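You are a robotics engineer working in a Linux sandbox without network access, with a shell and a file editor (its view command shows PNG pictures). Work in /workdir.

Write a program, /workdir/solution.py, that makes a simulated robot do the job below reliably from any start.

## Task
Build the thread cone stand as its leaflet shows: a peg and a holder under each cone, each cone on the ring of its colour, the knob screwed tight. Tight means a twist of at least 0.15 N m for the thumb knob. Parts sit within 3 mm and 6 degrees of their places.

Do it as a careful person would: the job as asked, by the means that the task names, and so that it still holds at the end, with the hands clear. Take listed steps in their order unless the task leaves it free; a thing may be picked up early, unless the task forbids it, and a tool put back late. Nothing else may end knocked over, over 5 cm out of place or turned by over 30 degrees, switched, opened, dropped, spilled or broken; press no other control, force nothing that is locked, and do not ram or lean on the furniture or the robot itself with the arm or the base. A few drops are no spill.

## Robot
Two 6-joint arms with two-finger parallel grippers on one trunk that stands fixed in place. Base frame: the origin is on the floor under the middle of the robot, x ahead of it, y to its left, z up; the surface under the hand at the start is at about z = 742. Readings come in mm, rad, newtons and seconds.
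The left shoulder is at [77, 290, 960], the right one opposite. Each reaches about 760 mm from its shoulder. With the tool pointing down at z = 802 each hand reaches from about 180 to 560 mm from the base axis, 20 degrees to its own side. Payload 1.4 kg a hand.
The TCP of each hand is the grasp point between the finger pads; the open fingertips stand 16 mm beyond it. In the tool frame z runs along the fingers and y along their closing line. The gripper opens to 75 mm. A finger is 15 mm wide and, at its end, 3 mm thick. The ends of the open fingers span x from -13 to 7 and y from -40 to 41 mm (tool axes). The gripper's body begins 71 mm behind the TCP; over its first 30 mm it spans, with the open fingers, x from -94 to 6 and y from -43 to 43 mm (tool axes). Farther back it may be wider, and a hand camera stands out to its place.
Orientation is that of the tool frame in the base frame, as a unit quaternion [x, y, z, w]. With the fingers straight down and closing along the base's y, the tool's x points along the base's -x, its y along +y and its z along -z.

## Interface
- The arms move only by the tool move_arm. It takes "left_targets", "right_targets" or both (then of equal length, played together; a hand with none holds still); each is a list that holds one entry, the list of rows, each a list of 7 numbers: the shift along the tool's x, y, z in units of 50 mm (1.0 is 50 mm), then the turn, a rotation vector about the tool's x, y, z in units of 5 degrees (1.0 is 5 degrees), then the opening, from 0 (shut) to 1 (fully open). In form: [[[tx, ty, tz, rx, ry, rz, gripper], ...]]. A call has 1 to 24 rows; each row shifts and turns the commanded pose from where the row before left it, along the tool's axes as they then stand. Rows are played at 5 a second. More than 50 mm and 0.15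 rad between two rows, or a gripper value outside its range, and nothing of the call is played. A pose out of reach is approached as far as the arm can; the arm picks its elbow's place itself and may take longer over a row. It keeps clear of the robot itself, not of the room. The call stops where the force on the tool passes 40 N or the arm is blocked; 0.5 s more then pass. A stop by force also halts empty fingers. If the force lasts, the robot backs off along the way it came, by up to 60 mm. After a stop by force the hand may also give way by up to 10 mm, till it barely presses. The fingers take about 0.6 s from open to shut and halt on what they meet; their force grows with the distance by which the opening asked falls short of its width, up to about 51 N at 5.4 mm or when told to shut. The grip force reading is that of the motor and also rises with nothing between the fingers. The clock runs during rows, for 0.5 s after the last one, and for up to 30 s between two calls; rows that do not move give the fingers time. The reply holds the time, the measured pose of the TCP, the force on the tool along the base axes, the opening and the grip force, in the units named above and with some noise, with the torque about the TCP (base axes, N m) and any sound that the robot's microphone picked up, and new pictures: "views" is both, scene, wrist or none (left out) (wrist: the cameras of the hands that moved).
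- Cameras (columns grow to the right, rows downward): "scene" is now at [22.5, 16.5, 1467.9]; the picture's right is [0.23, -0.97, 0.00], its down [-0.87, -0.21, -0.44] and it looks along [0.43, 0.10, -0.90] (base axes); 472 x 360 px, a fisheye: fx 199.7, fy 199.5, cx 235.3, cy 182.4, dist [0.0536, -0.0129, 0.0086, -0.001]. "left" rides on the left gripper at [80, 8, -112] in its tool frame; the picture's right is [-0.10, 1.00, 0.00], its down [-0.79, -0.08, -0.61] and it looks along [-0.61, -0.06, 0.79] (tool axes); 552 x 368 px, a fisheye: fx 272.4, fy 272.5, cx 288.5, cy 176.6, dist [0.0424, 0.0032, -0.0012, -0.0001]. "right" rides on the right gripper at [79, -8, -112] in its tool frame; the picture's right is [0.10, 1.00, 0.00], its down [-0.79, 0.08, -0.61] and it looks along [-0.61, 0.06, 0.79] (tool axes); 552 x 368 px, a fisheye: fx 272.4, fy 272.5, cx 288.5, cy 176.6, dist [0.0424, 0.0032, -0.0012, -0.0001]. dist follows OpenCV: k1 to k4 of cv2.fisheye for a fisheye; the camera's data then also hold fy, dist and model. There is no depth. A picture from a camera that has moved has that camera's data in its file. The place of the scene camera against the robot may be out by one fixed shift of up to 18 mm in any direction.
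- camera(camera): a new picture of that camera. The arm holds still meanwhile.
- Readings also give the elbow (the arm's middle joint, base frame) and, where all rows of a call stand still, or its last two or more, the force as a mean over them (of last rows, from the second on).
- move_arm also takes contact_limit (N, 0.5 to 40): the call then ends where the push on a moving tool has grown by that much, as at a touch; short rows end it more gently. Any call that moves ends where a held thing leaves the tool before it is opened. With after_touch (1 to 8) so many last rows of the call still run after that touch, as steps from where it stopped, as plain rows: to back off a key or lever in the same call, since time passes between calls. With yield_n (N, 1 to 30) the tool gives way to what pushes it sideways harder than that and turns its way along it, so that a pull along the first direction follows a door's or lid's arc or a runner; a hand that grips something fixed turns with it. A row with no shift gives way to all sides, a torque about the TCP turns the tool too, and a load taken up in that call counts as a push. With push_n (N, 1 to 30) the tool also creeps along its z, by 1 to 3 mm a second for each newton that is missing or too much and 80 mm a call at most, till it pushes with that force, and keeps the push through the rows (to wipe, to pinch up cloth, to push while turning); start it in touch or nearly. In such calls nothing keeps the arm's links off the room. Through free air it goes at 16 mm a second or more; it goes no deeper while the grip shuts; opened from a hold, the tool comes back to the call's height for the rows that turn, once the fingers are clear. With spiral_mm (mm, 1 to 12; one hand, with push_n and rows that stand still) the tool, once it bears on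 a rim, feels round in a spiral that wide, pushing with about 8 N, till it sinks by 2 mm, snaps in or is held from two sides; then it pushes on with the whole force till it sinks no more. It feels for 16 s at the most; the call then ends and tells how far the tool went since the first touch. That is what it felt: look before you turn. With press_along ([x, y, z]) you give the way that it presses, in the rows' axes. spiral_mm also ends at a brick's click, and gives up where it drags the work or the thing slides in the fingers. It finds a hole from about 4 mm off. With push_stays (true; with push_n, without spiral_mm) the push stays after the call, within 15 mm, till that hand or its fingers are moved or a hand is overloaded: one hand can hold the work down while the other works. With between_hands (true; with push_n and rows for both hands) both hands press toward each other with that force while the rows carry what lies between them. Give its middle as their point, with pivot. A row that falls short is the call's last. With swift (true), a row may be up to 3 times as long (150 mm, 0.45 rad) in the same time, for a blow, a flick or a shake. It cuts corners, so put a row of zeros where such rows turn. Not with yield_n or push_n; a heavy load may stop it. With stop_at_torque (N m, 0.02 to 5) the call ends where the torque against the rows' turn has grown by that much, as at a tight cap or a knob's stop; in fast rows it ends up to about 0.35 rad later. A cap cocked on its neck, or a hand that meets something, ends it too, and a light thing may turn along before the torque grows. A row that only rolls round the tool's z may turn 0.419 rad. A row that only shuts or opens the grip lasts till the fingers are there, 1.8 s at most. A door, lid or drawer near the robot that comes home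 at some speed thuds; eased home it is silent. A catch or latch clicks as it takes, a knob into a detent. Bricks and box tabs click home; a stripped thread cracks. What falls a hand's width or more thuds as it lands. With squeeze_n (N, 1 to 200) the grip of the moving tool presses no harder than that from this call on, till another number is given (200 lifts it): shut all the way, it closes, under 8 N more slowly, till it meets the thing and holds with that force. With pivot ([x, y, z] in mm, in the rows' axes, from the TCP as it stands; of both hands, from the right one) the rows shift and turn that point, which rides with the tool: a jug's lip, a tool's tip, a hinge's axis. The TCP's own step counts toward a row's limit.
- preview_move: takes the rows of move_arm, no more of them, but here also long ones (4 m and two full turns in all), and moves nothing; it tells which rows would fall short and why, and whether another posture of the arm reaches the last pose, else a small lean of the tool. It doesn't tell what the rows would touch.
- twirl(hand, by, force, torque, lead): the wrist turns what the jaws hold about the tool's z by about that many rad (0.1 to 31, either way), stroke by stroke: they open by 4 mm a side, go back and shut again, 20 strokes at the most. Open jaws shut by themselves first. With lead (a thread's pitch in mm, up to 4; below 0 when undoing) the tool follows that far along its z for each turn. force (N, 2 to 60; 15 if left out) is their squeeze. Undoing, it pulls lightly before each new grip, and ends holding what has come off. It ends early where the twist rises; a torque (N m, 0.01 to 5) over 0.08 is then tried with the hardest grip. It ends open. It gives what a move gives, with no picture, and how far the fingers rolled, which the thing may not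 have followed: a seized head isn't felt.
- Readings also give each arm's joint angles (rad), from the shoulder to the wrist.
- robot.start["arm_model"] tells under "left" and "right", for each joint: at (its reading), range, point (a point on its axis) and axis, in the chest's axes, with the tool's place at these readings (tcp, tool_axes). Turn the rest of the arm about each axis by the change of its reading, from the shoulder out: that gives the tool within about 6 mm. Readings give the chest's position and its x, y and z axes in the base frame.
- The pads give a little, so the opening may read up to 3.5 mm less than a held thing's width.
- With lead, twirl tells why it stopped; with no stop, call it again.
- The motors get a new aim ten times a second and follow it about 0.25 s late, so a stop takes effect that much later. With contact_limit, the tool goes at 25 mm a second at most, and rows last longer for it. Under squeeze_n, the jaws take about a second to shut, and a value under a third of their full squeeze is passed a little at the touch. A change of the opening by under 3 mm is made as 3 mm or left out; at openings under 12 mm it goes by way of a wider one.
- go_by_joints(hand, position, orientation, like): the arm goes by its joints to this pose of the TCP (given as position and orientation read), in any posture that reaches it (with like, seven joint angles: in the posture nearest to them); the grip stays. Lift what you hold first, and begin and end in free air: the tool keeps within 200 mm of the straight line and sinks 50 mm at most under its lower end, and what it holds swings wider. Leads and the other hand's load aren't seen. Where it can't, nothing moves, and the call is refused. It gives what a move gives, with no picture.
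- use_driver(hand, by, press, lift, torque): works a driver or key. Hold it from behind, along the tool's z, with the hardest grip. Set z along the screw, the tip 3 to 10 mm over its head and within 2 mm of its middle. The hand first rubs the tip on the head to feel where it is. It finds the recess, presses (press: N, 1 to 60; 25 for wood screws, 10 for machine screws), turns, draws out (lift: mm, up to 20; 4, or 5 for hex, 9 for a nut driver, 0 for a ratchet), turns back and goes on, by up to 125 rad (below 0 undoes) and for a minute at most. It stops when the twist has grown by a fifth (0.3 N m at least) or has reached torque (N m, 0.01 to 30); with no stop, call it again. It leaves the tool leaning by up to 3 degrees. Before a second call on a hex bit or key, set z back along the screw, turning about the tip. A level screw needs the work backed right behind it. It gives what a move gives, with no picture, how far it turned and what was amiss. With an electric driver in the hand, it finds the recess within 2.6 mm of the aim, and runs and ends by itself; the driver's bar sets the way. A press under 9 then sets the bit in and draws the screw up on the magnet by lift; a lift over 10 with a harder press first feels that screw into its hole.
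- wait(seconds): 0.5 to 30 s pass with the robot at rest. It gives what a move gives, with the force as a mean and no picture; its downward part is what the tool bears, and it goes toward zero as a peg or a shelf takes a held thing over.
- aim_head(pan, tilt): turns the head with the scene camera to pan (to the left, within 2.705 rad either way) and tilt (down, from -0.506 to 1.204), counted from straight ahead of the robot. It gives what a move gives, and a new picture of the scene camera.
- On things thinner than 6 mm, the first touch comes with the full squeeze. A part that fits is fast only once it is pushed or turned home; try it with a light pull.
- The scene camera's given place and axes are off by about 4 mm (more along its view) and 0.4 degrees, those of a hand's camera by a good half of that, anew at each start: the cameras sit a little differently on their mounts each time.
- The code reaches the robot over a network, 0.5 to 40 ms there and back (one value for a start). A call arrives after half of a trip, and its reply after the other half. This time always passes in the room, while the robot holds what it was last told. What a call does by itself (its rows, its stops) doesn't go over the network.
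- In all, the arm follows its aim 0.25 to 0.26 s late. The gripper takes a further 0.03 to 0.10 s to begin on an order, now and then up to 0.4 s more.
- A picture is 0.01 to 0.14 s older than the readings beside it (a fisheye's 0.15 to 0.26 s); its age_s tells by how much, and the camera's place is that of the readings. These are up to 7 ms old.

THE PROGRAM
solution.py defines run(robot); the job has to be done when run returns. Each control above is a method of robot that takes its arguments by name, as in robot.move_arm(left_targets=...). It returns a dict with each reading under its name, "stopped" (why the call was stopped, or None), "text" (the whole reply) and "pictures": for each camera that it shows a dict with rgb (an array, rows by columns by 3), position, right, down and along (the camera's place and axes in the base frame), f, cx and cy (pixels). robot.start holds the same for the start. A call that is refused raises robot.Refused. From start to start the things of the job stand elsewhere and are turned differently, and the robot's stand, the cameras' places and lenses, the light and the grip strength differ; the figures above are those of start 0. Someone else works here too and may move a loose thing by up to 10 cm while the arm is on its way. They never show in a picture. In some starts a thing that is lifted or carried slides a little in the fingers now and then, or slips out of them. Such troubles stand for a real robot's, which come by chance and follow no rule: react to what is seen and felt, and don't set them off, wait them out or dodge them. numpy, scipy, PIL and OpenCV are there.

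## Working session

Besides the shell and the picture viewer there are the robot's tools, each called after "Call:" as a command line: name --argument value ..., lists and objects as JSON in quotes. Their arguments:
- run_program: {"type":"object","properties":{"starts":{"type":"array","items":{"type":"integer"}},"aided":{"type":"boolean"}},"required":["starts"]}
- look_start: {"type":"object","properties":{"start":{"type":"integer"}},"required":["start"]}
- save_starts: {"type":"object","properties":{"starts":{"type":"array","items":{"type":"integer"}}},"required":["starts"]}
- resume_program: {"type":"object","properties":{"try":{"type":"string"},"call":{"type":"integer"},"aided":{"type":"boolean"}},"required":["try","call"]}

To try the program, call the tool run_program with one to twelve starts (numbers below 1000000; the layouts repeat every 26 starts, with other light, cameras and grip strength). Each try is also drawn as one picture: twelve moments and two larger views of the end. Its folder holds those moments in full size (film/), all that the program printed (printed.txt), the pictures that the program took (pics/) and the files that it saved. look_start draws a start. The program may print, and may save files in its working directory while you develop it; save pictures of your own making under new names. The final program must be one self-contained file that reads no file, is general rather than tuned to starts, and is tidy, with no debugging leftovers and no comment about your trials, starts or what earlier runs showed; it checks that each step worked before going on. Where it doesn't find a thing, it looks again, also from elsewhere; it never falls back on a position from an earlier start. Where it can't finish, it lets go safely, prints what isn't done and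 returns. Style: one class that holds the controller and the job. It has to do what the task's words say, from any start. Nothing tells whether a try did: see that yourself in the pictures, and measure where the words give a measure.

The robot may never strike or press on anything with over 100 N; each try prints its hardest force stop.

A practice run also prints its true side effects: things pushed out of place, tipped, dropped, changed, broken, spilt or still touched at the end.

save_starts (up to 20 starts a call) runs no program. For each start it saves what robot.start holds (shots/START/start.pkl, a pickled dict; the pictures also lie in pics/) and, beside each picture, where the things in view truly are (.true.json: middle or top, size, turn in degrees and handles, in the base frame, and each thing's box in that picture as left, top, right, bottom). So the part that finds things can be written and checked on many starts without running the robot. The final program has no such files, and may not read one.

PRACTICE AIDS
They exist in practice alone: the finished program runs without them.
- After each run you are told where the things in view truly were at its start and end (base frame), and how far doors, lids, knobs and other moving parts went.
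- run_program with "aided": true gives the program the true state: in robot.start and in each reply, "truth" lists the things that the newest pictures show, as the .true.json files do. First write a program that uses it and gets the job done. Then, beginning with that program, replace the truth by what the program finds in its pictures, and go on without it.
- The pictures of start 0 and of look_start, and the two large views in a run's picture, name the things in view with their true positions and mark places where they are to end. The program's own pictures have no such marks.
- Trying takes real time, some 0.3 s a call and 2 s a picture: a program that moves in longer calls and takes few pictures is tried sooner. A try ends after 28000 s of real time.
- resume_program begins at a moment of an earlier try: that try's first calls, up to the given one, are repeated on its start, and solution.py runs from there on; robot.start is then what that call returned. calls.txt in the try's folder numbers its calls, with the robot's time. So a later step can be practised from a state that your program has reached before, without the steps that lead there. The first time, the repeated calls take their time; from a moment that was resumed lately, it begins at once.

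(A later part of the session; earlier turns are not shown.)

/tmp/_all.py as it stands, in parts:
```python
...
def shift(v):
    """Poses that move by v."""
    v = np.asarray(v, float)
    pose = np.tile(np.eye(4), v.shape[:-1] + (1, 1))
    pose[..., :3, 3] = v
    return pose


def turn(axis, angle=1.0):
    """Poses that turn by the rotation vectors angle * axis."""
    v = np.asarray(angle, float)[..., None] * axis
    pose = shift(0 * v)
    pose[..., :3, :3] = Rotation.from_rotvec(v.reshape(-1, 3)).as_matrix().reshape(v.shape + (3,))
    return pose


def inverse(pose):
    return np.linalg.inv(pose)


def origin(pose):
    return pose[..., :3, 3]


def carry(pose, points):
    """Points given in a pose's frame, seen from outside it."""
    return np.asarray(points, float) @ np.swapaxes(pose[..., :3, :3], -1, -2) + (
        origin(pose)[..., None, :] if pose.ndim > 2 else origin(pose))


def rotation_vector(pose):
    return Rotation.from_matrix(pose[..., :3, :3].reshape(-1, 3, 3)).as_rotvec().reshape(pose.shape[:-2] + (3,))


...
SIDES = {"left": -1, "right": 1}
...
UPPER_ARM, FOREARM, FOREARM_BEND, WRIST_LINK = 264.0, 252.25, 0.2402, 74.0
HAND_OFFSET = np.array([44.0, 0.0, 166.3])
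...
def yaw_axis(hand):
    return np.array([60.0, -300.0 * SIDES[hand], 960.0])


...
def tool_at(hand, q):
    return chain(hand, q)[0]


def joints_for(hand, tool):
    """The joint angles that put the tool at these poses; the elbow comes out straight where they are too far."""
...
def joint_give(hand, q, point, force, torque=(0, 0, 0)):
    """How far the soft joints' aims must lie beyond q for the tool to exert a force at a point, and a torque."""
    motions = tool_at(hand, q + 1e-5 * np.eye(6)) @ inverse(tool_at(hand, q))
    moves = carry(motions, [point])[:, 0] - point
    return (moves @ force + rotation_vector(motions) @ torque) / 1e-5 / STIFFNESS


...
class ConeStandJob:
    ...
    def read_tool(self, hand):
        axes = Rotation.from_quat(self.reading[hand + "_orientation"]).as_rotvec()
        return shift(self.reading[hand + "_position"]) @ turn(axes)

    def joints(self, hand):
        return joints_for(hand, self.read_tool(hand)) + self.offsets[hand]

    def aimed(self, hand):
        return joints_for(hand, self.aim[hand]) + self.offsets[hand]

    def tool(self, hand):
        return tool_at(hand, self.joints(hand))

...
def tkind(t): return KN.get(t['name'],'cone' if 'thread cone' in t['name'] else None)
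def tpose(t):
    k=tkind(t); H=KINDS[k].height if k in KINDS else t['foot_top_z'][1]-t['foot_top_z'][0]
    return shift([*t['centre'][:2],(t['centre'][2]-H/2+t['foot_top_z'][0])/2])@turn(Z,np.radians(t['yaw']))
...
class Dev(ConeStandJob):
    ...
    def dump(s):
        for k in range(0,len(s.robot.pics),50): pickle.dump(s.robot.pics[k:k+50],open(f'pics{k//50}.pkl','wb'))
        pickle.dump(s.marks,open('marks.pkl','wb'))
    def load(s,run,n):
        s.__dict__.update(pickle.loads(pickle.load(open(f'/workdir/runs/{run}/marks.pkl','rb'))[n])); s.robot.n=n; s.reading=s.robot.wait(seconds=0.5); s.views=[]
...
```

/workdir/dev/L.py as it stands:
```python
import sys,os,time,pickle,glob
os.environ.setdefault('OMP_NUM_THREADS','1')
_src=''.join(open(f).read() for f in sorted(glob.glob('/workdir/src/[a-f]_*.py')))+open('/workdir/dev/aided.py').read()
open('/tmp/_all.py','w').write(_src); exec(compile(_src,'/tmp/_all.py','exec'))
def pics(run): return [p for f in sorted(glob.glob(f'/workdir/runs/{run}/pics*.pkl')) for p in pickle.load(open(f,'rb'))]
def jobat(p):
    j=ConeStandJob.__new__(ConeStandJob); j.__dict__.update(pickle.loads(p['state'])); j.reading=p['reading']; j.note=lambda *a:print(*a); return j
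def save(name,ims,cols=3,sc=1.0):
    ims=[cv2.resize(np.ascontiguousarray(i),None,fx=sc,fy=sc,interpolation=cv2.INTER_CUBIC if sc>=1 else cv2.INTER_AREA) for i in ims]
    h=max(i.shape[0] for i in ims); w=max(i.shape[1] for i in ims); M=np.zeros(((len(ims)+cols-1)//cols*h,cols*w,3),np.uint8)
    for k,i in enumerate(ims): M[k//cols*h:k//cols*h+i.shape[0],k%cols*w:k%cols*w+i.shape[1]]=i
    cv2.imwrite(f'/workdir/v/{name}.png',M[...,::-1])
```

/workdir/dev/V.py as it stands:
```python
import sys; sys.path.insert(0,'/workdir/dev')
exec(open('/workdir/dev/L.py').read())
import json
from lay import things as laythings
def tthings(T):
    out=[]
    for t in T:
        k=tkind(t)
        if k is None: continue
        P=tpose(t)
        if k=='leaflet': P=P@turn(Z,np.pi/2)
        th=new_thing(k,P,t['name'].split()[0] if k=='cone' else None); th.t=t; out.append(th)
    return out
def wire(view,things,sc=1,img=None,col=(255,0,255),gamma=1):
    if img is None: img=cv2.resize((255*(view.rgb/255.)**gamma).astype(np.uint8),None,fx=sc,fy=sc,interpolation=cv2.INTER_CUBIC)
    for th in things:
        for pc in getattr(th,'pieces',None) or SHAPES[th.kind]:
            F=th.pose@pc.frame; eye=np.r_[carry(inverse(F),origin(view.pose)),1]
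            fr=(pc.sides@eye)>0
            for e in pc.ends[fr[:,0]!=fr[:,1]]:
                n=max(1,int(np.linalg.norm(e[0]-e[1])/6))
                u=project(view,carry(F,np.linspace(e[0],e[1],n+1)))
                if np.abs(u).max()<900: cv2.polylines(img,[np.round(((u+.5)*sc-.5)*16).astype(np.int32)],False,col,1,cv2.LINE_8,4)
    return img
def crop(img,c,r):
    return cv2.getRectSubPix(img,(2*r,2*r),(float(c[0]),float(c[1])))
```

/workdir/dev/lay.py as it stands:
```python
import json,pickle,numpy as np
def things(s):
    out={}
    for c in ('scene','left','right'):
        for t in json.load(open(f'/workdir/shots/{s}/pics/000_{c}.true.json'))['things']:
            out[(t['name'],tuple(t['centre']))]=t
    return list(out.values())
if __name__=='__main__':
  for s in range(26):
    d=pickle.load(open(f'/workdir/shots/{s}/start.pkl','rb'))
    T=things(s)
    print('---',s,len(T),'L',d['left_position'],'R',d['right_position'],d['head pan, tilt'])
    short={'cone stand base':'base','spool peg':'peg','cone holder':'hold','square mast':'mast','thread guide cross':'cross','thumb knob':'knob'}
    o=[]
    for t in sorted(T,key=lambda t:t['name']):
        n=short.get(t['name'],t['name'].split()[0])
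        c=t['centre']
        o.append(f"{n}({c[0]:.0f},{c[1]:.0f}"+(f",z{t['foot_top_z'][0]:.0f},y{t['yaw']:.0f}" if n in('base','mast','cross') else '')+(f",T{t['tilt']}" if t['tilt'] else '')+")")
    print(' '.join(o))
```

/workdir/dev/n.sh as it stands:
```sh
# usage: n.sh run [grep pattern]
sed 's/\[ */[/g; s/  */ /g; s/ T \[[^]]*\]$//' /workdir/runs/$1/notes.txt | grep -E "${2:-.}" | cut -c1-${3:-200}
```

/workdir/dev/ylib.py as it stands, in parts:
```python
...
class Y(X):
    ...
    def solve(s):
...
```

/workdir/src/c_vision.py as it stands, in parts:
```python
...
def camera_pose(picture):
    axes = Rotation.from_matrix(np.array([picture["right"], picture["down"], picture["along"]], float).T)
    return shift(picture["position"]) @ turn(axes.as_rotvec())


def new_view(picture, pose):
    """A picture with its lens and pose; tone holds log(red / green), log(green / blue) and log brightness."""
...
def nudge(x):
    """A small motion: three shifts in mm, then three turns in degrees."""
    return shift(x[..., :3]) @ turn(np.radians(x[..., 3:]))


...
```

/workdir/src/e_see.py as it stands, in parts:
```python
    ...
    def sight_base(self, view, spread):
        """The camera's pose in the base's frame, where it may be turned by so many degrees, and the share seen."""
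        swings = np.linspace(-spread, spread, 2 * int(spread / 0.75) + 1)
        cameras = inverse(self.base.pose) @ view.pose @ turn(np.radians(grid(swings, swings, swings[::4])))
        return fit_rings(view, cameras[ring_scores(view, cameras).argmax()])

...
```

Call:
run_program --starts '[27,29,33,35,38,40,48]' --aided true

```text
start 27: the program ran to its end; ended at 112 s after 68 calls; force stops 0; side effects: none; picture: runs/023_start27/film.png
truly, at the start (base frame, mm): cone stand base middle [493.0, -108.0, 750.0], turned 0.0 degrees; spool peg middle [536.0, 248.0, 791.0], turned -102.0 degrees; cone holder middle [301.0, 113.0, 751.0], turned -100.0 degrees; red thread cone middle [478.0, -281.0, 794.0], turned 29.0 degrees; spool peg middle [526.0, 199.0, 791.0], turned -102.0 degrees; cone holder middle [274.0, -45.0, 751.0], turned -104.0 degrees; yellow thread cone middle [283.0, -241.0, 794.0], turned 38.0 degrees; spool peg middle [515.0, 150.0, 791.0], turned -102.0 degrees; cone holder middle [275.0, -119.0, 751.0], turned -177.0 degrees; green thread cone middle [489.0, -406.0, 794.0], turned -101.0 degrees; spool peg middle [505.0, 101.0, 791.0], turned -102.0 degrees; cone holder middle [623.0, 80.0, 751.0], turned 85.0 degrees; blue thread cone middle [375.0, -504.0, 794.0], turned -40.0 degrees; square mast middle [495.0, 52.0, 849.0], turned -102.0 degrees; thread guide cross middle [305.0, -378.0, 746.0], turned -180.0 degrees; thumb knob middle [494.0, 318.0, 747.0], turned 69.0 degrees
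truly, at the end (base frame, mm): cone stand base middle [493.0, -108.0, 750.0], turned 0.0 degrees; spool peg middle [536.0, 248.0, 791.0], turned -102.0 degrees; cone holder middle [301.0, 113.0, 751.0], turned -100.0 degrees; red thread cone middle [478.0, -281.0, 794.0], turned 29.0 degrees; spool peg middle [526.0, 199.0, 791.0], turned -102.0 degrees; cone holder middle [274.0, -45.0, 751.0], turned -104.0 degrees; yellow thread cone middle [283.0, -241.0, 794.0], turned 38.0 degrees; spool peg middle [515.0, 150.0, 791.0], turned -102.0 degrees; cone holder middle [275.0, -119.0, 751.0], turned -177.0 degrees; green thread cone middle [489.0, -406.0, 794.0], turned -101.0 degrees; cone holder middle [623.0, 80.0, 751.0], turned 85.0 degrees; blue thread cone middle [375.0, -504.0, 794.0], turned -40.0 degrees; square mast middle [495.0, 52.0, 849.0], turned -102.0 degrees; thread guide cross middle [305.0, -378.0, 746.0], turned -180.0 degrees; thumb knob middle [494.0, 318.0, 747.0], turned 69.0 degrees; peg holder middle [515.0, 147.0, 750.0], turned -102.0 degrees

start 29: the program ran to its end; ended at 110 s after 66 calls; force stops 0; side effects: none; picture: runs/023_start29/film.png
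truly, at the start (base frame, mm): cone stand base middle [473.0, -258.0, 746.0], turned -102.0 degrees; spool peg middle [528.0, 88.0, 787.0], turned -120.0 degrees; cone holder middle [516.0, 198.0, 747.0], turned 115.0 degrees; red thread cone middle [543.0, -440.0, 790.0], turned 28.0 degrees; spool peg middle [503.0, 44.0, 787.0], turned -120.0 degrees; cone holder middle [322.0, 41.0, 747.0], turned 63.0 degrees; yellow thread cone middle [240.0, -308.0, 790.0], turned 164.0 degrees; spool peg middle [478.0, 1.0, 787.0], turned -120.0 degrees; cone holder middle [316.0, -215.0, 747.0], turned -175.0 degrees; green thread cone middle [443.0, -441.0, 790.0], turned 43.0 degrees; spool peg middle [453.0, -42.0, 787.0], turned -120.0 degrees; cone holder middle [346.0, -57.0, 747.0], turned 171.0 degrees; blue thread cone middle [237.0, -203.0, 790.0], turned 171.0 degrees; square mast middle [428.0, -86.0, 845.0], turned -120.0 degrees; thread guide cross middle [260.0, -507.0, 742.0], turned -19.0 degrees; thumb knob middle [603.0, 48.0, 743.0], turned -55.0 degrees
truly, at the end (base frame, mm): cone stand base middle [473.0, -258.0, 746.0], turned -102.0 degrees; spool peg middle [528.0, 88.0, 787.0], turned -120.0 degrees; cone holder middle [516.0, 198.0, 747.0], turned 115.0 degrees; red thread cone middle [543.0, -440.0, 790.0], turned 28.0 degrees; spool peg middle [503.0, 44.0, 787.0], turned -120.0 degrees; cone holder middle [322.0, 41.0, 747.0], turned 63.0 degrees; yellow thread cone middle [240.0, -308.0, 790.0], turned 164.0 degrees; spool peg middle [478.0, 1.0, 787.0], turned -120.0 degrees; cone holder middle [316.0, -215.0, 747.0], turned -175.0 degrees; green thread cone middle [443.0, -441.0, 790.0], turned 43.0 degrees; cone holder middle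 [346.0, -57.0, 747.0], turned 171.0 degrees; blue thread cone middle [237.0, -203.0, 790.0], turned 171.0 degrees; square mast middle [428.0, -86.0, 845.0], turned -120.0 degrees; thread guide cross middle [260.0, -507.0, 742.0], turned -19.0 degrees; thumb knob middle [603.0, 48.0, 743.0], turned -55.0 degrees; peg holder middle [477.0, -1.0, 746.0], turned -120.0 degrees

start 33: the program ran to its end; ended at 118 s after 68 calls; force stops 0; side effects: none; picture: runs/023_start33/film.png
truly, at the start (base frame, mm): cone stand base middle [357.0, -13.0, 758.0], turned -78.0 degrees; spool peg middle [358.0, 346.0, 799.0], turned -78.0 degrees; cone holder middle [556.0, 20.0, 759.0], turned -102.0 degrees; red thread cone middle [442.0, -281.0, 802.0], turned 133.0 degrees; spool peg middle [369.0, 297.0, 799.0], turned -78.0 degrees; cone holder middle [483.0, 187.0, 759.0], turned -46.0 degrees; yellow thread cone middle [538.0, -368.0, 802.0], turned 4.0 degrees; spool peg middle [379.0, 248.0, 799.0], turned -78.0 degrees; cone holder middle [215.0, 298.0, 759.0], turned 138.0 degrees; green thread cone middle [335.0, -373.0, 802.0], turned -89.0 degrees; spool peg middle [390.0, 199.0, 799.0], turned -78.0 degrees; cone holder middle [498.0, 298.0, 759.0], turned 154.0 degrees; blue thread cone middle [556.0, -147.0, 802.0], turned -160.0 degrees; square mast middle [401.0, 151.0, 857.0], turned -78.0 degrees; thread guide cross middle [297.0, -218.0, 754.0], turned 101.0 degrees; thumb knob middle [189.0, 41.0, 755.0], turned -12.0 degrees
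truly, at the end (base frame, mm): cone stand base middle [357.0, -13.0, 758.0], turned -78.0 degrees; spool peg middle [358.0, 346.0, 799.0], turned -78.0 degrees; cone holder middle [556.0, 20.0, 759.0], turned -102.0 degrees; red thread cone middle [442.0, -281.0, 802.0], turned 133.0 degrees; spool peg middle [369.0, 297.0, 799.0], turned -78.0 degrees; yellow thread cone middle [538.0, -368.0, 802.0], turned 4.0 degrees; spool peg middle [379.0, 248.0, 799.0], turned -78.0 degrees; cone holder middle [215.0, 298.0, 759.0], turned 138.0 degrees; green thread cone middle [335.0, -373.0, 802.0], turned -89.0 degrees; spool peg middle [390.0, 199.0, 799.0], turned -78.0 degrees; cone holder middle [498.0, 298.0, 759.0], turned 154.0 degrees; blue thread cone middle [556.0, -147.0, 802.0], turned -160.0 degrees; square mast middle [401.0, 151.0, 857.0], turned -78.0 degrees; thread guide cross middle [297.0, -218.0, 754.0], turned 101.0 degrees; peg holder middle [380.0, 246.0, 758.0], turned -78.0 degrees

start 35: the program ran to its end; ended at 113 s after 68 calls; force stops 0; side effects: none; picture: runs/023_start35/film.png
truly, at the start (base frame, mm): cone stand base middle [401.0, -171.0, 755.0], turned -16.0 degrees; spool peg middle [645.0, 143.0, 796.0], turned -114.0 degrees; cone holder middle [433.0, 181.0, 756.0], turned 31.0 degrees; red thread cone middle [384.0, -531.0, 799.0], turned -113.0 degrees; spool peg middle [624.0, 97.0, 796.0], turned -114.0 degrees; cone holder middle [440.0, 280.0, 756.0], turned 32.0 degrees; yellow thread cone middle [549.0, -293.0, 799.0], turned 75.0 degrees; spool peg middle [604.0, 52.0, 796.0], turned -114.0 degrees; cone holder middle [432.0, 21.0, 756.0], turned -147.0 degrees; green thread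 cone middle [521.0, -452.0, 799.0], turned 164.0 degrees; spool peg middle [583.0, 6.0, 796.0], turned -114.0 degrees; cone holder middle [532.0, 338.0, 756.0], turned 101.0 degrees; blue thread cone middle [600.0, -185.0, 799.0], turned 42.0 degrees; square mast middle [563.0, -39.0, 854.0], turned -114.0 degrees; thread guide cross middle [274.0, -429.0, 751.0], turned -175.0 degrees; thumb knob middle [392.0, 117.0, 752.0], turned -112.0 degrees
truly, at the end (base frame, mm): cone stand base middle [401.0, -171.0, 755.0], turned -16.0 degrees; spool peg middle [645.0, 143.0, 796.0], turned -114.0 degrees; cone holder middle [433.0, 181.0, 756.0], turned 31.0 degrees; red thread cone middle [384.0, -531.0, 799.0], turned -113.0 degrees; spool peg middle [624.0, 97.0, 796.0], turned -114.0 degrees; cone holder middle [440.0, 280.0, 756.0], turned 32.0 degrees; yellow thread cone middle [549.0, -293.0, 799.0], turned 75.0 degrees; spool peg middle [604.0, 52.0, 796.0], turned -114.0 degrees; cone holder middle [432.0, 21.0, 756.0], turned -147.0 degrees; green thread cone middle [521.0, -452.0, 799.0], turned 164.0 degrees; cone holder middle [532.0, 338.0, 756.0], turned 101.0 degrees; blue thread cone middle [600.0, -185.0, 799.0], turned 42.0 degrees; square mast middle [563.0, -39.0, 854.0], turned -114.0 degrees; thread guide cross middle [274.0, -429.0, 751.0], turned -175.0 degrees; thumb knob middle [392.0, 117.0, 752.0], turned -112.0 degrees; peg holder middle [603.0, 49.0, 755.0], turned -114.0 degrees

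start 38: the program ran to its end; ended at 110 s after 67 calls; force stops 0; side effects: none; picture: runs/023_start38/film.png
truly, at the start (base frame, mm): cone stand base middle [501.0, 111.0, 762.0], turned -78.0 degrees; spool peg middle [441.0, 465.0, 802.0], turned -72.0 degrees; cone holder middle [291.0, 157.0, 763.0], turned 40.0 degrees; red thread cone middle [660.0, -137.0, 806.0], turned 64.0 degrees; spool peg middle [456.0, 417.0, 802.0], turned -72.0 degrees; cone holder middle [369.0, 249.0, 763.0], turned -34.0 degrees; yellow thread cone middle [512.0, -46.0, 806.0], turned 28.0 degrees; spool peg middle [471.0, 370.0, 802.0], turned -72.0 degrees; cone holder middle [261.0, 486.0, 763.0], turned 30.0 degrees; green thread cone middle [323.0, 20.0, 806.0], turned -140.0 degrees; spool peg middle [487.0, 322.0, 802.0], turned -72.0 degrees; cone holder middle [493.0, 576.0, 763.0], turned 112.0 degrees; blue thread cone middle [604.0, -41.0, 806.0], turned -179.0 degrees; square mast middle [502.0, 275.0, 861.0], turned -72.0 degrees; thread guide cross middle [388.0, -140.0, 758.0], turned 51.0 degrees; thumb knob middle [291.0, 299.0, 758.0], turned 28.0 degrees
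truly, at the end (base frame, mm): cone stand base middle [501.0, 111.0, 762.0], turned -78.0 degrees; spool peg middle [441.0, 465.0, 802.0], turned -72.0 degrees; cone holder middle [291.0, 157.0, 763.0], turned 40.0 degrees; red thread cone middle [660.0, -137.0, 806.0], turned 64.0 degrees; spool peg middle [456.0, 417.0, 802.0], turned -72.0 degrees; cone holder middle [369.0, 249.0, 763.0], turned -34.0 degrees; yellow thread cone middle [512.0, -46.0, 806.0], turned 28.0 degrees; cone holder middle [261.0, 486.0, 763.0], turned 30.0 degrees; green thread cone middle [323.0, 20.0, 806.0], turned -140.0 degrees; cone holder middle [493.0, 576.0, 763.0], turned 112.0 degrees; blue thread cone middle [604.0, -41.0, 806.0], turned -179.0 degrees; square mast middle [502.0, 275.0, 861.0], turned -72.0 degrees; thread guide cross middle [388.0, -140.0, 758.0], turned 51.0 degrees; thumb knob middle [291.0, 299.0, 758.0], turned 28.0 degrees; peg holder middle [472.0, 367.0, 762.0], turned -72.0 degrees

start 40: the program ran to its end; ended at 115 s after 67 calls; force stops 0; side effects: none; picture: runs/023_start40/film.png
truly, at the start (base frame, mm): cone stand base middle [335.0, -109.0, 748.0], turned -5.0 degrees; spool peg middle [541.0, 122.0, 789.0], turned -100.0 degrees; cone holder middle [616.0, 16.0, 749.0], turned 108.0 degrees; red thread cone middle [420.0, -330.0, 792.0], turned -15.0 degrees; spool peg middle [532.0, 73.0, 789.0], turned -100.0 degrees; cone holder middle [386.0, 276.0, 749.0], turned 107.0 degrees; yellow thread cone middle [375.0, -445.0, 792.0], turned -89.0 degrees; spool peg middle [524.0, 23.0, 789.0], turned -100.0 degrees; cone holder middle [432.0, 160.0, 749.0], turned -154.0 degrees; green thread cone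 middle [466.0, -508.0, 792.0], turned 82.0 degrees; spool peg middle [515.0, -26.0, 789.0], turned -100.0 degrees; cone holder middle [483.0, -232.0, 749.0], turned -48.0 degrees; blue thread cone middle [583.0, -333.0, 792.0], turned 83.0 degrees; square mast middle [507.0, -75.0, 847.0], turned -100.0 degrees; thread guide cross middle [260.0, -352.0, 744.0], turned 16.0 degrees; thumb knob middle [330.0, 213.0, 745.0], turned -4.0 degrees
truly, at the end (base frame, mm): cone stand base middle [335.0, -109.0, 748.0], turned -5.0 degrees; cone holder middle [616.0, 16.0, 749.0], turned 108.0 degrees; red thread cone middle [407.0, -273.0, 792.0], turned -15.0 degrees; spool peg middle [532.0, 73.0, 789.0], turned -100.0 degrees; cone holder middle [386.0, 276.0, 749.0], turned 107.0 degrees; yellow thread cone middle [375.0, -445.0, 792.0], turned -89.0 degrees; cone holder middle [432.0, 160.0, 749.0], turned -154.0 degrees; green thread cone middle [466.0, -508.0, 792.0], turned 82.0 degrees; spool peg middle [515.0, -26.0, 789.0], turned -100.0 degrees; cone holder middle [483.0, -232.0, 749.0], turned -48.0 degrees; blue thread cone middle [583.0, -333.0, 792.0], turned 83.0 degrees; square mast middle [507.0, -75.0, 847.0], turned -100.0 degrees; thread guide cross middle [260.0, -352.0, 744.0], turned 16.0 degrees; thumb knob middle [330.0, 213.0, 745.0], turned -4.0 degrees; peg holder middle [523.0, 21.0, 748.0], turned -100.0 degrees

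start 48: the program ran to its end; ended at 108 s after 67 calls; force stops 0; side effects: none; picture: runs/023_start48/film.png
truly, at the start (base frame, mm): cone stand base middle [388.0, 68.0, 747.0], turned -87.0 degrees; spool peg middle [463.0, 448.0, 788.0], turned -98.0 degrees; cone holder middle [560.0, 217.0, 748.0], turned 62.0 degrees; red thread cone middle [486.0, -328.0, 791.0], turned -168.0 degrees; spool peg middle [456.0, 398.0, 788.0], turned -98.0 degrees; cone holder middle [236.0, 23.0, 748.0], turned 128.0 degrees; yellow thread cone middle [278.0, -142.0, 791.0], turned 88.0 degrees; spool peg middle [449.0, 349.0, 788.0], turned -98.0 degrees; cone holder middle [550.0, 120.0, 748.0], turned -157.0 degrees; green thread cone middle [367.0, -133.0, 791.0], turned -71.0 degrees; spool peg middle [442.0, 299.0, 788.0], turned -98.0 degrees; cone holder middle [316.0, 312.0, 748.0], turned 79.0 degrees; blue thread cone middle [536.0, -154.0, 791.0], turned -94.0 degrees; square mast middle [435.0, 250.0, 846.0], turned -98.0 degrees; thread guide cross middle [373.0, -321.0, 743.0], turned 96.0 degrees; thumb knob middle [223.0, 136.0, 744.0], turned 137.0 degrees
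truly, at the end (base frame, mm): cone stand base middle [388.0, 68.0, 747.0], turned -87.0 degrees; spool peg middle [463.0, 448.0, 788.0], turned -98.0 degrees; cone holder middle [560.0, 217.0, 748.0], turned 62.0 degrees; red thread cone middle [486.0, -328.0, 791.0], turned -168.0 degrees; spool peg middle [456.0, 398.0, 788.0], turned -98.0 degrees; cone holder middle [236.0, 23.0, 748.0], turned 128.0 degrees; yellow thread cone middle [278.0, -142.0, 791.0], turned 88.0 degrees; spool peg middle [449.0, 349.0, 788.0], turned -98.0 degrees; cone holder middle [550.0, 120.0, 748.0], turned -157.0 degrees; green thread cone middle [367.0, -133.0, 791.0], turned -71.0 degrees; spool peg middle [442.0, 299.0, 788.0], turned -98.0 degrees; cone holder middle [316.0, 312.0, 748.0], turned 79.0 degrees; blue thread cone middle [536.0, -154.0, 791.0], turned -94.0 degrees; square mast middle [435.0, 250.0, 846.0], turned -98.0 degrees; thread guide cross middle [373.0, -321.0, 743.0], turned 96.0 degrees; thumb knob middle [223.0, 136.0, 744.0], turned 137.0 degrees
```

```bash
cd /workdir; for s in 27 29 33 35 38 40 48; do echo == $s; sh dev/n.sh 023_start$s 'calibrated|drift|MOVED|lookout|Trace|NOT' 260; grep ' cal ' runs/023_start$s/notes.txt | awk '{printf "%s ",$5}'; echo; done; cat > /tmp/a.py <<'E'
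exec(open('/workdir/dev/V.py').read())
for p in pics('023_start40'):
    t=[t['centre'] for t in p['truth'] if 'red' in t['name']]
    print(p['n'],p['reading']['clock'],p['cam'],p['reading']['left_position'],p['reading']['right_position'],t)
E
python /tmp/a.py
```

```text
== 27
 39 66.0 calibrated 16 [-0.1 0.1 0.2 1.3 0.5 -3. 2.2 1.8 -4.7 -0.2 0. 0. -1.1 0.1 0. 2.2 -2. 3.7 0.4 -2.2 -0.1 -0.4 0.2 0.2 -5.8 2.8 3.6 0.2] rms 1.11 base [487.2 -105.2 740.6]
 39 66.0 drift [-5.8 2.8 3.6] 0.19
0.88 0.78 0.86 0.88 0.88 0.89 0.94 0.95 0.94 0.89 0.93 0.71 0.95 0.92 0.96 0.95 
== 29
 37 66.0 calibrated 14 [-0.3 0.2 0.4 1. -0.6 1.3 -0. 1.3 -4.7 -0. 0.2 0.1 -1.1 -0.3 0.7 1.1 -1.6 -1.4 0.3 -2.1 -1.9 -0.1 0.1 0.1 3.8 -6.1 0.3 -0.8] rms 0.86 base [466.2 -260.4 733.3]
 37 66.0 drift [-6.8 -2.4 0.3] -0.81
0.00 0.58 0.62 0.28 0.66 0.49 0.65 0.54 0.96 0.96 0.95 1.00 0.96 1.00 0.90 0.97 
== 33
 39 70.6 calibrated 16 [0.3 0.1 -0.1 1.8 1.1 -0.8 -1.1 3.4 -2.8 -0.2 0.2 0.2 -0.2 0.3 0.4 1.2 -0. -2.7 -0.1 4.5 -5. -0.4 -0.1 -0.1 -0.9 -6. 2.7 -0.1] rms 1.63 base [351. -13.3 747.7]
 39 70.6 drift [-6. -0.3 2.7] -0.09
0.96 0.77 0.65 0.95 0.86 0.93 0.95 0.89 0.94 0.97 0.92 0.93 0.88 0.92 0.94 0.91 
== 35
 39 68.3 calibrated 16 [1. 0.2 -0.1 -1.8 1.5 -1.4 -1.6 1.2 0.9 -0.1 -0. 0.1 -0.6 -0.2 0.3 -0.8 0.3 3.7 1.6 1. -2.9 0.4 0.1 0.1 3.8 -1.1 1.8 -0.3] rms 0.92 base [404.3 -173.1 743.8]
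 39 68.3 drift [3.3 -2.1 1.8] -0.32
0.96 0.93 0.96 0.93 0.88 0.99 0.92 0.95 0.82 0.88 0.93 1.00 0.94 0.93 0.95 0.92 
== 38
 38 65.5 calibrated 16 [0.9 0. 0.1 -0.9 0.9 -0.6 -1.3 0.7 3.8 0. -0. 0. -0.9 0.5 0.2 0.9 -0.1 -1. -0.7 1.9 -6.5 -0.3 0.3 0.2 4.3 -0.4 0.1 -0.9] rms 0.95 base [501.5 106.7 749.1]
 38 65.5 drift [0.5 -4.3 0.1] -0.86
0.57 0.70 0.89 0.95 0.94 0.95 0.73 0.89 0.94 0.96 0.82 0.84 0.77 0.87 0.86 0.95 
== 40
 38 68.3 calibrated 16 [0.2 0.1 0.4 3.1 3.3 2. -2.5 2.5 -4. -0.3 0.1 0.1 0.3 -0.1 0. 1.7 -0.1 1.1 0.8 2.4 -2.7 -0. 0.2 0.1 -8.9 2.3 4.4 0.3] rms 1.23 base [326.4 -105.9 739.4]
 38 68.3 drift [-8.6 3.1 4.4] 0.33
0.96 0.94 0.95 0.89 0.97 0.93 0.96 0.90 0.96 0.95 0.95 1.00 0.95 0.95 0.85 0.95 
== 48
 38 64.9 calibrated 16 [0.3 0.1 -0.1 1. 0.3 -4.8 2. 2.8 -3.4 0.2 0.1 0.1 -0.7 0.5 -0.2 1.8 -1.6 -3.6 0.8 2.2 -0.7 -0.2 0.3 0.1 -0.8 -5.7 3.2 0.1] rms 1.38 base [382.3 68.5 737.2]
 38 64.9 drift [-5.7 0.5 3.2] 0.05
0.90 0.94 0.89 0.91 0.95 0.85 0.91 0.88 0.82 0.97 0.86 0.68 0.90 0.99 0.93 0.91 
3 9.2 scene [122.6, 527.5, 1076.6] [123.5, -529.0, 1075.0] [[420.0, -330.0, 792.0]]
6 15.5 left [356.2, -36.8, 895.4] [123.5, -529.0, 1075.0] [[420.0, -330.0, 792.0]]
8 18.0 left [223.0, -40.5, 992.9] [123.5, -529.0, 1075.0] [[420.0, -330.0, 792.0]]
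10 20.5 left [367.7, 0.4, 930.7] [123.5, -529.0, 1075.0] [[420.0, -330.0, 792.0]]
12 24.0 left [310.2, -16.0, 925.7] [123.5, -529.0, 1075.0] [[420.0, -330.0, 792.0]]
14 26.3 left [300.1, -51.8, 891.6] [123.5, -529.0, 1075.0] [[420.0, -330.0, 792.0]]
16 29.1 left [247.3, -35.2, 873.2] [123.5, -529.0, 1075.0] [[420.0, -330.0, 792.0]]
18 32.2 left [199.0, 61.6, 959.6] [123.5, -529.0, 1075.0] [[420.0, -330.0, 792.0]]
20 34.5 left [257.3, -90.2, 877.5] [123.5, -529.0, 1075.0] [[420.0, -330.0, 792.0]]
24 46.9 right [124.3, 527.9, 1075.5] [308.1, -139.3, 930.3] [[420.0, -330.0, 792.0]]
26 50.0 right [124.3, 527.9, 1075.5] [375.5, -170.5, 864.8] [[420.0, -330.0, 792.0]]
28 52.5 right [124.3, 527.8, 1075.5] [329.9, -97.7, 930.6] [[420.0, -330.0, 792.0]]
30 55.6 right [124.3, 527.9, 1075.5] [211.3, -61.7, 933.1] [[420.0, -330.0, 792.0]]
32 58.6 right [124.3, 527.9, 1075.5] [242.8, -94.8, 916.4] [[420.0, -330.0, 792.0]]
34 62.1 right [124.3, 527.9, 1075.5] [373.8, 69.9, 987.1] [[420.0, -330.0, 792.0]]
36 65.6 right [124.3, 527.9, 1075.5] [175.8, -143.8, 956.6] [[420.0, -330.0, 792.0]]
38 68.3 right [124.3, 527.9, 1075.5] [345.2, 10.2, 983.8] [[420.0, -330.0, 792.0]]
40 72.4 right [124.3, 527.9, 1075.5] [338.1, -128.0, 1009.0] [[420.0, -330.0, 792.0]]
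42 75.2 right [124.3, 527.9, 1075.5] [306.3, -425.3, 1008.3] [[420.0, -330.0, 792.0]]
44 77.4 right [124.3, 527.9, 1075.5] [455.6, -405.7, 1011.6] [[420.0, -330.0, 792.0]]
46 80.0 right [124.3, 527.9, 1075.5] [457.1, -129.0, 1012.1] [[420.0, -330.0, 792.0]]
48 83.1 right [124.3, 527.9, 1075.5] [372.1, -447.9, 890.1] [[407.0, -273.0, 792.0]]
50 86.0 right [124.3, 527.9, 1075.5] [260.6, -352.7, 795.4] [[407.0, -273.0, 792.0]]
53 93.8 left [337.1, 118.6, 1013.8] [122.4, -534.9, 1077.0] [[407.0, -273.0, 792.0]]
55 96.6 left [316.9, 418.6, 1011.9] [122.4, -534.9, 1077.0] [[407.0, -273.0, 792.0]]
57 98.8 left [464.1, 400.2, 1017.0] [122.4, -534.9, 1077.0] [[407.0, -273.0, 792.0]]
59 101.5 left [457.5, 116.5, 1015.3] [122.4, -534.9, 1077.0] [[407.0, -273.0, 792.0]]
61 105.1 left [541.2, 114.5, 888.8] [122.4, -534.9, 1077.0] [[407.0, -273.0, 792.0]]
63 109.2 left [501.9, -82.9, 1001.8] [122.4, -534.9, 1077.0] [[407.0, -273.0, 792.0]]
65 112.3 left [434.0, 152.0, 811.5] [122.4, -534.9, 1077.0] [[407.0, -273.0, 792.0]]
67 114.5 left [331.5, 204.9, 800.8] [122.4, -534.9, 1077.0] [[407.0, -273.0, 792.0]]
```

```bash
cd /workdir; nproc; cat > dev/sag.py <<'E'
exec(open('/workdir/dev/V.py').read())
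def sights(run):
    out=[]
    for p in pics(run):
        if p['cam']=='scene': continue
        j=jobat(p); h=p['cam']; v=new_view(p['pic'],j.tool(h)@j.mount[h]); cam,sh=j.sight_base(v,6)
        b=[t for t in p['truth'] if tkind(t)=='base']
        if sh>0.55 and b: out.append(Record(h=h,q=joints_for(h,j.read_tool(h)),cam=cam,sh=sh,n=p['n'],base=tpose(b[0]),mount=inverse(j.read_tool(h))@camera_pose(p['pic']),qr=np.delete(p['reading'][h+'_joint angles'],2),lag=j.aimed(h)-j.joints(h)))
    return out
if __name__=='__main__':
    D={r:sights(r) for r in [os.path.basename(d) for d in sorted(glob.glob('/workdir/runs/023_*'))]}
    pickle.dump(D,open('/tmp/sights.pkl','wb'))
E
time python dev/sag.py; cat > /tmp/b.py <<'E'
exec(open('/workdir/dev/V.py').read())
np.set_printoptions(precision=2)
D=pickle.load(open('/tmp/sights.pkl','rb'))
def fit(S,h,sag=0,back=0,scale=0,prior=None):
    S=[s for s in S if s.h==h]; q=np.array([s.q for s in S]); cam=np.array([s.cam for s in S])
    g=np.array([joint_give(h,a,carry(tool_at(h,a),[-30,0,-100]),-10*Z) for a in q]); lag=np.sign([s.lag for s in S])
    sig=np.r_[1,1,1,3,3,3,2.5,2.5,2.5,.25,.25,.25,15,15,15,1,[sag+1e-6]*6,[back+1e-6]*6,[scale+1e-6]*6]
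    def mis(x):
        x=x*sig
        E=inverse(shift(x[12:15])@S[0].base@turn(Z,np.radians(x[15]))@cam)@tool_at(h,q+np.radians(x[:6]+x[22:28]*lag+x[28:34]*(q-q.mean(0)))+(x[16:22]+(0 if prior is None else prior))*g)@S[0].mount@nudge(x[6:12])
        P=carry(inverse(cam),[[0,0,26]])
        return np.r_[x/sig,((carry(E,P)-P)[:,0]/0.5).ravel(),np.degrees(rotation_vector(E)).ravel()/0.15]
    f=least_squares(mis,np.zeros(len(sig)),loss='soft_l1',f_scale=2); r=f.fun[len(sig):].reshape(2,-1,3)
    return f.x*sig,np.sqrt((r[0]**2).mean(0))*.5,np.sqrt((r[1]**2).mean(0))*.15,f.cost
for nm,kw in dict(plain={},sag=dict(sag=.5),back=dict(back=.3),scale=dict(scale=1),sagback=dict(sag=.5,back=.3),sagscale=dict(sag=.5,scale=1)).items():
    R=[fit(S,h,**kw) for S in D.values() for h in SIDES]
    print(nm,np.mean([r[1] for r in R],0),np.mean([r[2] for r in R],0),np.mean([r[3] for r in R]))
    Xs=np.array([r[0] for r in R]); print('   mean',Xs.mean(0)); print('   sd  ',Xs.std(0))
E
python /tmp/b.py | sed 's/  */ /g'
```

```text
2
plain [0.83 1.09 0.9 ] [0.2 0.18 0.22] 62.44108348097153
 mean [-0.19 -0.09 0.32 1.03 -0. -0.58 0.35 2.2 -3.78 -0.17 0.07 0.05 -5.35 1.77 3.68 0.05 -0. 0. 0. 0. -0. 0. -0. 0. -0. -0. 0. -0. -0. 0. 0. -0. 0. -0. ]
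 sd [0.29 0.36 0.37 1.34 1.33 2.61 1.25 2.07 2.77 0.21 0.14 0.1 5.46 2.13 2.28 0.22 0. 0. 0. 0. 0. 0. 0. 0. 0. 0. 0. 0. 0. 0. 0. 0. 0. 0. ]
sag [0.6 0.96 0.63] [0.18 0.15 0.17] 46.05379474151268
 mean [-0.17 -1.06 0.64 1.14 -0.02 -0.55 0.38 1.46 -2.64 -0.14 0.09 0.06 -5.66 1.99 3.8 0.05 0. 0.25 -0.13 0.07 0.01 0.17 -0. 0. -0. 0. 0. -0. -0. 0. -0. -0. -0. 0. ]
 sd [0.29 0.56 0.49 1.27 1.32 2.63 1.33 1.8 2.62 0.22 0.14 0.11 5.07 2.54 2.62 0.21 0. 0.1 0.22 0.06 0.08 0.15 0. 0. 0. 0. 0. 0. 0. 0. 0. 0. 0. 0. ]
back [0.6 0.87 0.75] [0.17 0.16 0.18] 46.62968935946885
 mean [-0.2 0.09 0.06 1.08 0.03 -0.61 0.28 2.19 -3.35 -0.15 0.09 0.06 -4.33 1.73 3.38 0.07 -0. 0. 0. 0. 0. -0. -0.06 0.02 -0.01 -0.03 0.04 -0. -0. 0. -0. -0. -0. 0. ]
 sd [0.27 0.39 0.44 1.31 1.3 2.61 1.23 1.82 2.55 0.19 0.14 0.1 5.19 1.86 2.09 0.22 0. 0. 0. 0. 0. 0. 0.05 0.07 0.08 0.11 0.08 0.06 0. 0. 0. 0. 0. 0. ]
scale [0.55 0.87 0.56] [0.18 0.14 0.2 ] 43.126569431123066
 mean [-0.17 -0.17 -0.37 1.75 0.01 -0.55 0.34 1.87 -3.04 -0.13 0.08 0.05 -4.8 1.8 6.2 0.07 -0. 0. 0. 0. -0. 0. -0. -0. 0. 0. 0. 0. -0.27 0.56 0.17 -0.33 -0.06 -0.02]
 sd [0.3 0.29 0.43 1.31 1.36 2.61 1.33 1.79 2.55 0.22 0.11 0.09 4.9 2.01 3.3 0.21 0. 0. 0. 0. 0. 0. 0. 0. 0. 0. 0. 0. 0.24 0.34 0.25 0.28 0.33 0.06]
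sagback [0.5 0.72 0.54] [0.15 0.14 0.14] 35.67460345621593
 mean [-0.17 -0.69 0.51 1.06 0.01 -0.57 0.29 1.3 -2.25 -0.13 0.1 0.07 -4.65 1.94 2.8 0.07 -0. 0.21 -0.17 0.08 0.03 0.16 -0.05 0. 0.01 0.02 0.03 0.02 -0. -0. 0. 0. -0. 0. ]
 sd [0.27 0.47 0.49 1.4 1.29 2.66 1.22 1.78 2.46 0.21 0.14 0.11 5.1 2.05 2.49 0.2 0. 0.14 0.28 0.06 0.08 0.22 0.06 0.07 0.08 0.11 0.09 0.08 0. 0. 0. 0. 0. 0. ]
sagscale [0.54 0.82 0.47] [0.18 0.13 0.17] 38.758847513197956
 mean [-0.16 -0.48 -0.11 1.35 0.02 -0.53 0.29 1.27 -2.41 -0.12 0.09 0.06 -4.71 1.64 3.83 0.07 0. 0.13 0. 0.07 0.02 0.1 -0. 0. -0. -0. 0. -0. -0.23 0.46 0.29 0.07 -0.08 -0.01]
 sd [0.3 0.42 0.5 1.18 1.34 2.63 1.38 1.89 2.58 0.25 0.12 0.1 4.96 2.28 3.13 0.21 0. 0.12 0.19 0.05 0.15 0.24 0. 0. 0. 0. 0. 0. 0.23 0.22 0.18 0.22 0.66 0.07]
real	0m12.263s
user	0m11.514s
sys	0m1.030s
```

```bash
cd /workdir; sed -i '/^for nm,kw/,$d' /tmp/b.py; cp /tmp/b.py dev/calfit.py; cat >> /tmp/b.py <<'E'
pr=np.array([0,.2,0,.08,.05,.1])
for r,S in D.items():
    for h in SIDES:
        x,a,b,c=fit(S,h,prior=pr); s=[s for s in S if s.h==h]
        print(r[-2:],h[0],len(s),x[:6],x[6:9],x[12:16],a,b,'qr-q',np.degrees(np.mean([t.qr-t.q for t in s],0)).round(1))
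E
python /tmp/b.py | sed 's/  */ /g'
```

```text
27 l 9 [-0.03 -1.3 0.48 1.59 0.37 -3.02] [ 2.34 1.4 -3.93] [-8.27 3.43 6.3 0.11] [0.73 1.6 0.6 ] [0.13 0.15 0.23] qr-q [-0. 0. 0. -0. -0. 0.]
27 r 10 [-0.78 -0.59 0.14 2.06 -2.19 3.91] [ 0.95 -3.19 0.99] [-7.63 6.47 2.11 0.41] [0.85 1.29 0.3 ] [0.23 0.19 0.2 ] qr-q [-0. 0. -0. 0. 0. 0.]
29 l 5 [-0.57 -0.9 0.55 1.04 -0.64 1.54] [ 0.51 0.6 -3.2 ] [-3.89 0.51 0.06 -0.41] [0.89 1.36 0.38] [0.15 0.08 0.13] qr-q [-0. 0. -0. 0. -0.1 -0. ]
29 r 12 [-0.11 -1.32 0.7 1.62 -1.75 -1.25] [ 0.65 -2.75 -1.83] [-9.85 4.7 2.14 -0.07] [0.81 0.82 0.94] [0.24 0.21 0.21] qr-q [-0. 0. 0. -0. -0. -0.]
33 l 9 [-0.08 -0.86 0.38 1.57 0.87 -1.12] [-0.8 3.13 -2.52] [-6.01 2.33 2.21 0.01] [0.77 1.03 0.86] [0.18 0.2 0.21] qr-q [-0. 0. -0. 0. -0. -0.]
33 r 10 [-0.27 -0.77 0.68 1.33 -0.37 -2.82] [ 0.47 3.79 -4.66] [-8.46 -1.06 3.31 0.11] [1.09 1.44 0.54] [0.4 0.16 0.22] qr-q [-0. -0. -0. 0. -0. -0.]
35 l 9 [ 0.34 -0.39 -0.11 -2.03 1.33 -1.67] [-0.87 1.18 1.26] [7.95 1.32 0.97 0.02] [0.61 1.04 0.82] [0.14 0.1 0.17] qr-q [ 0. 0. -0. 0. -0. 0.]
35 r 9 [-0.17 -1.06 0.52 -0.75 0.24 3.74] [ 1.49 0.17 -2.37] [0.6 0.48 1.29 0.17] [0.63 0.59 0.4 ] [0.2 0.1 0.1] qr-q [-0. 0. 0. -0. -0.1 0. ]
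38 l 10 [ 0.07 -0.76 0.12 -0.78 0.92 -0.68] [-1.22 -1.1 4.92] [ 2.49 2.52 -0.18 -0.06] [0.54 0.42 0.78] [0.15 0.12 0.15] qr-q [ 0. 0.1 -0. 0. -0. 0. ]
38 r 10 [-0.14 -0.92 0.42 1.21 -0.18 -0.85] [-0.64 2.15 -6.25] [-7.47 -0.05 3.99 -0.09] [0.75 0.93 0.73] [0.16 0.15 0.14] qr-q [-0. -0. 0.1 -0. 0. -0. ]
40 l 9 [ 0.08 -0.6 0.63 2.93 3.11 1.94] [-2.42 1.34 -3.57] [-9.68 3.78 3.2 0.29] [0.8 1.55 1.07] [0.28 0.22 0.2 ] qr-q [-0. -0. 0. -0. 0. -0.]
40 r 10 [-0.08 -0.84 -0.01 2.11 -0.25 1.31] [ 0.79 1.35 -2.93] [-9.75 0.91 4.83 -0.07] [0.34 0.73 0.89] [0.2 0.19 0.17] qr-q [ 0. 0. -0. -0. 0. 0.]
48 l 10 [-0.09 -0.77 0.12 1.12 0.11 -5.19] [ 2.07 1.59 -3.05] [-5.81 3.13 2.55 -0.07] [0.47 0.87 0.92] [0.17 0.14 0.18] qr-q [-0. 0. -0. 0. -0. 0.]
48 r 9 [-0.63 -0.84 0.4 1.85 -1.75 -3.6 ] [ 1. 2.7 -1.18] [-9.66 -1.37 5.31 0.38] [0.7 1.11 0.7 ] [0.18 0.12 0.17] qr-q [ 0. 0. -0. 0. -0. -0.]
```

```bash
cd /workdir; cat > /tmp/b.py <<'E'
exec(open('/workdir/dev/V.py').read())
np.set_printoptions(precision=2)
D=pickle.load(open('/tmp/sights.pkl','rb'))
def fk(h,q,e):
    # e: 7 x 6 small motions before each joint and at the end
    side=SIDES[h]; N=lambda i:nudge(e[i])
    T=shift(yaw_axis(h))@N(0)@turn(Z,side*q[:,0])@shift(20*X)@N(1)@turn(Y,q[:,1])@shift(UPPER_ARM*Z)@N(2)@turn(Y,q[:,2]-FOREARM_BEND)@shift(FOREARM*Z)@N(3)@turn(Y,q[:,3]+FOREARM_BEND)@shift(WRIST_LINK*Z)@N(4)@turn(X,side*(q[:,4]-np.pi/2))@N(5)@turn(Z,side*q[:,5])@shift(HAND_OFFSET)
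    return T
groups=[]
for r,S in D.items():
    for h in SIDES:
        s=[t for t in S if t.h==h]; q=np.array([t.q for t in s])
        groups.append(Record(r=r,h=h,q=q,cam=np.array([t.cam for t in s]),base=s[0].base,mount=s[0].mount,lag=np.array([t.lag for t in s]),g=np.array([joint_give(h,a,carry(tool_at(h,a),[-30,0,-100]),-10*Z) for a in q])))
def res(G,x,c):
    q=G.q+np.radians(x[:6])+c['sag']*G.g+np.radians(c['back'])*np.clip(G.lag/0.003,-1,1)
    e=c['e'].reshape(6,6)*([1,1,1,1,1,1] if G.h=='right' else [1,-1,1,-1,1,-1])
    T=fk(G.h,q,e)
    T[:,:3,3]+=c['alpha']*(origin(tool_at(G.h,G.q))-origin(tool_at(G.h,G.q+np.radians(x[:6]*[0,0,0,1,1,1]))))
    cam=G.cam.copy(); cam[:,:3,3]=(origin(cam)-26*Z)*(1+c['scale']/100)+26*Z
    E=inverse(shift(x[12:15])@G.base@turn(Z,np.radians(x[15]))@cam)@T@G.mount@nudge(x[6:12])
    P=carry(inverse(cam),[[0,0,26]])
    return np.r_[((carry(E,P)-P)[:,0]/0.5).ravel(),np.degrees(rotation_vector(E)).ravel()/0.15]
C0=dict(sag=np.zeros(6),back=np.zeros(6),e=np.zeros(36),alpha=np.zeros(1),scale=np.zeros(1))
def joint(free,bs=15):
    sig=np.r_[1,1,1,3,3,3,2.5,2.5,2.5,.25,.25,.25,bs,bs,bs,.4]
    cs=np.concatenate([np.broadcast_to(free[k],C0[k].shape) for k in free]); n=len(cs)
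    def un(y):
        c=dict(C0); i=0
        for k in free: c[k]=(y*cs)[i:i+len(C0[k])]; i+=len(C0[k])
        return c
    y=np.zeros(n); xs=np.zeros((len(groups),16))
    for it in range(5):
        A=np.eye(n+xs.size); b=-np.r_[y,xs.ravel()]; R=[]
        for k,G in enumerate(groups):
            r=res(G,xs[k]*sig,un(y)); R.append(r.reshape(2,-1,3))
            J=np.array([(res(G,xs[k]*sig,un(y+1e-3*d))-r)/1e-3 for d in np.eye(n)]+[(res(G,(xs[k]+1e-3*d)*sig,un(y))-r)/1e-3 for d in np.eye(16)]).T
            w=1/np.sqrt(1+(r/2)**2); ix=np.r_[np.arange(n),n+16*k+np.arange(16)]
            A[np.ix_(ix,ix)]+=J.T@(J*w[:,None]); b[ix]-=J.T@(r*w)
        d=np.linalg.solve(A,b); y+=d[:n]; xs+=d[n:].reshape(xs.shape)
    R=np.concatenate(R,1)
    print(list(free),bs,'rms',np.sqrt((R[0]**2).mean(0))*.5,np.sqrt((R[1]**2).mean(0))*.15,'cost',round((R**2).sum()+(xs**2).sum()))
    print('   ',{k:un(y)[k] for k in free}); print('    mean',(xs*sig).mean(0),'sd',(xs*sig).std(0))
    return xs*sig,R
if __name__=='__main__':
  joint(dict(sag=.5))
  joint(dict(sag=.5,alpha=1))
  joint(dict(sag=.5,alpha=1,back=.3,scale=1))
  joint(dict(sag=.5,alpha=1,back=.3,scale=1,e=np.tile([3,3,3,.3,.3,.3],6)))
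E
cp /tmp/b.py dev/calfit.py; time python /tmp/b.py | sed 's/  */ /g'
```

```text
['sag'] 15 rms [0.72 1.07 0.73] [0.21 0.16 0.19] cost 1882
 {'sag': array([-0. , 0.24, -0.13, 0.08, 0.02, 0.22])}
 mean [-0.22 -0.99 0.57 1.13 -0.01 -0.55 0.33 1.26 -2.47 -0.15 0.09 0.07 -5.36 1.73 3.56 0.02] sd [0.41 0.22 0.23 1.28 1.33 2.63 1.27 1.9 2.65 0.22 0.13 0.11 5.28 2.17 1.77 0.07]
['sag', 'alpha'] 15 rms [0.71 1.08 0.7 ] [0.21 0.16 0.19] cost 1870
 {'sag': array([-0. , 0.23, -0.23, 0.09, 0.02, 0.22]), 'alpha': array([-0.13])}
 mean [-0.22 -0.84 0.62 1.15 -0.02 -0.56 0.22 1.42 -2.59 -0.15 0.09 0.07 -5.42 1.81 3.67 0.01] sd [0.4 0.23 0.23 1.22 1.31 2.61 1.22 1.92 2.65 0.22 0.13 0.11 5.6 2.28 1.76 0.06]
['sag', 'alpha', 'back', 'scale'] 15 rms [0.67 1.01 0.64] [0.21 0.16 0.19] cost 1707
 {'sag': array([-0. , 0.24, -0.24, 0.09, 0.02, 0.17]), 'alpha': array([-0.14]), 'back': array([-0.11, -0.02, -0.04, -0.02, -0.01, -0.02]), 'scale': array([-0.19])}
 mean [-0.21 -0.87 0.62 1.17 -0.01 -0.54 0.26 1.84 -2.72 -0.15 0.09 0.07 -5.74 1.87 4.6 0.02] sd [0.41 0.2 0.25 1.2 1.3 2.6 1.21 1.91 2.72 0.22 0.13 0.11 5.64 2.35 1.75 0.06]
['sag', 'alpha', 'back', 'scale', 'e'] 15 rms [0.49 0.51 0.41] [0.11 0.1 0.1 ] cost 606
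 {'sag': array([-0. , 0.13, -0.03, 0.07, 0.11, 0.15]), 'alpha': array([-0.05]), 'back': array([-0.1 , -0.01, -0. , -0. , -0.01, -0.02]), 'scale': array([-0.41]), 'e': array([ 2.22, 0.46, -1.15, -0.11, -0.88, -0.03, -2.02, -0.07, -1.18, 0.03, 0.11, -0.03, 0.29, -0.08, -0.42, 0.05, 0.09, -0.05, -0.61, -0.08, -0.37, 0.04, 0.12, 0.01, -0.09, -0.08, -0.24, -0.03, 0.12, 0.02,
 -0.09, -0.08, -2.3 , -0.03, -0.06, -0.05])}
 mean [-0.02 0.09 0.07 0.81 -0.25 -0.36 0.35 0.31 0.09 -0.03 0.09 0.06 -3.96 1.81 2.05 0.02] sd [0.45 0.18 0.33 1.24 1.3 2.59 1.1 1.7 2.65 0.19 0.12 0.09 5.35 2.19 1.82 0.08]
real	0m6.214s
user	0m6.160s
sys	0m0.052s
```

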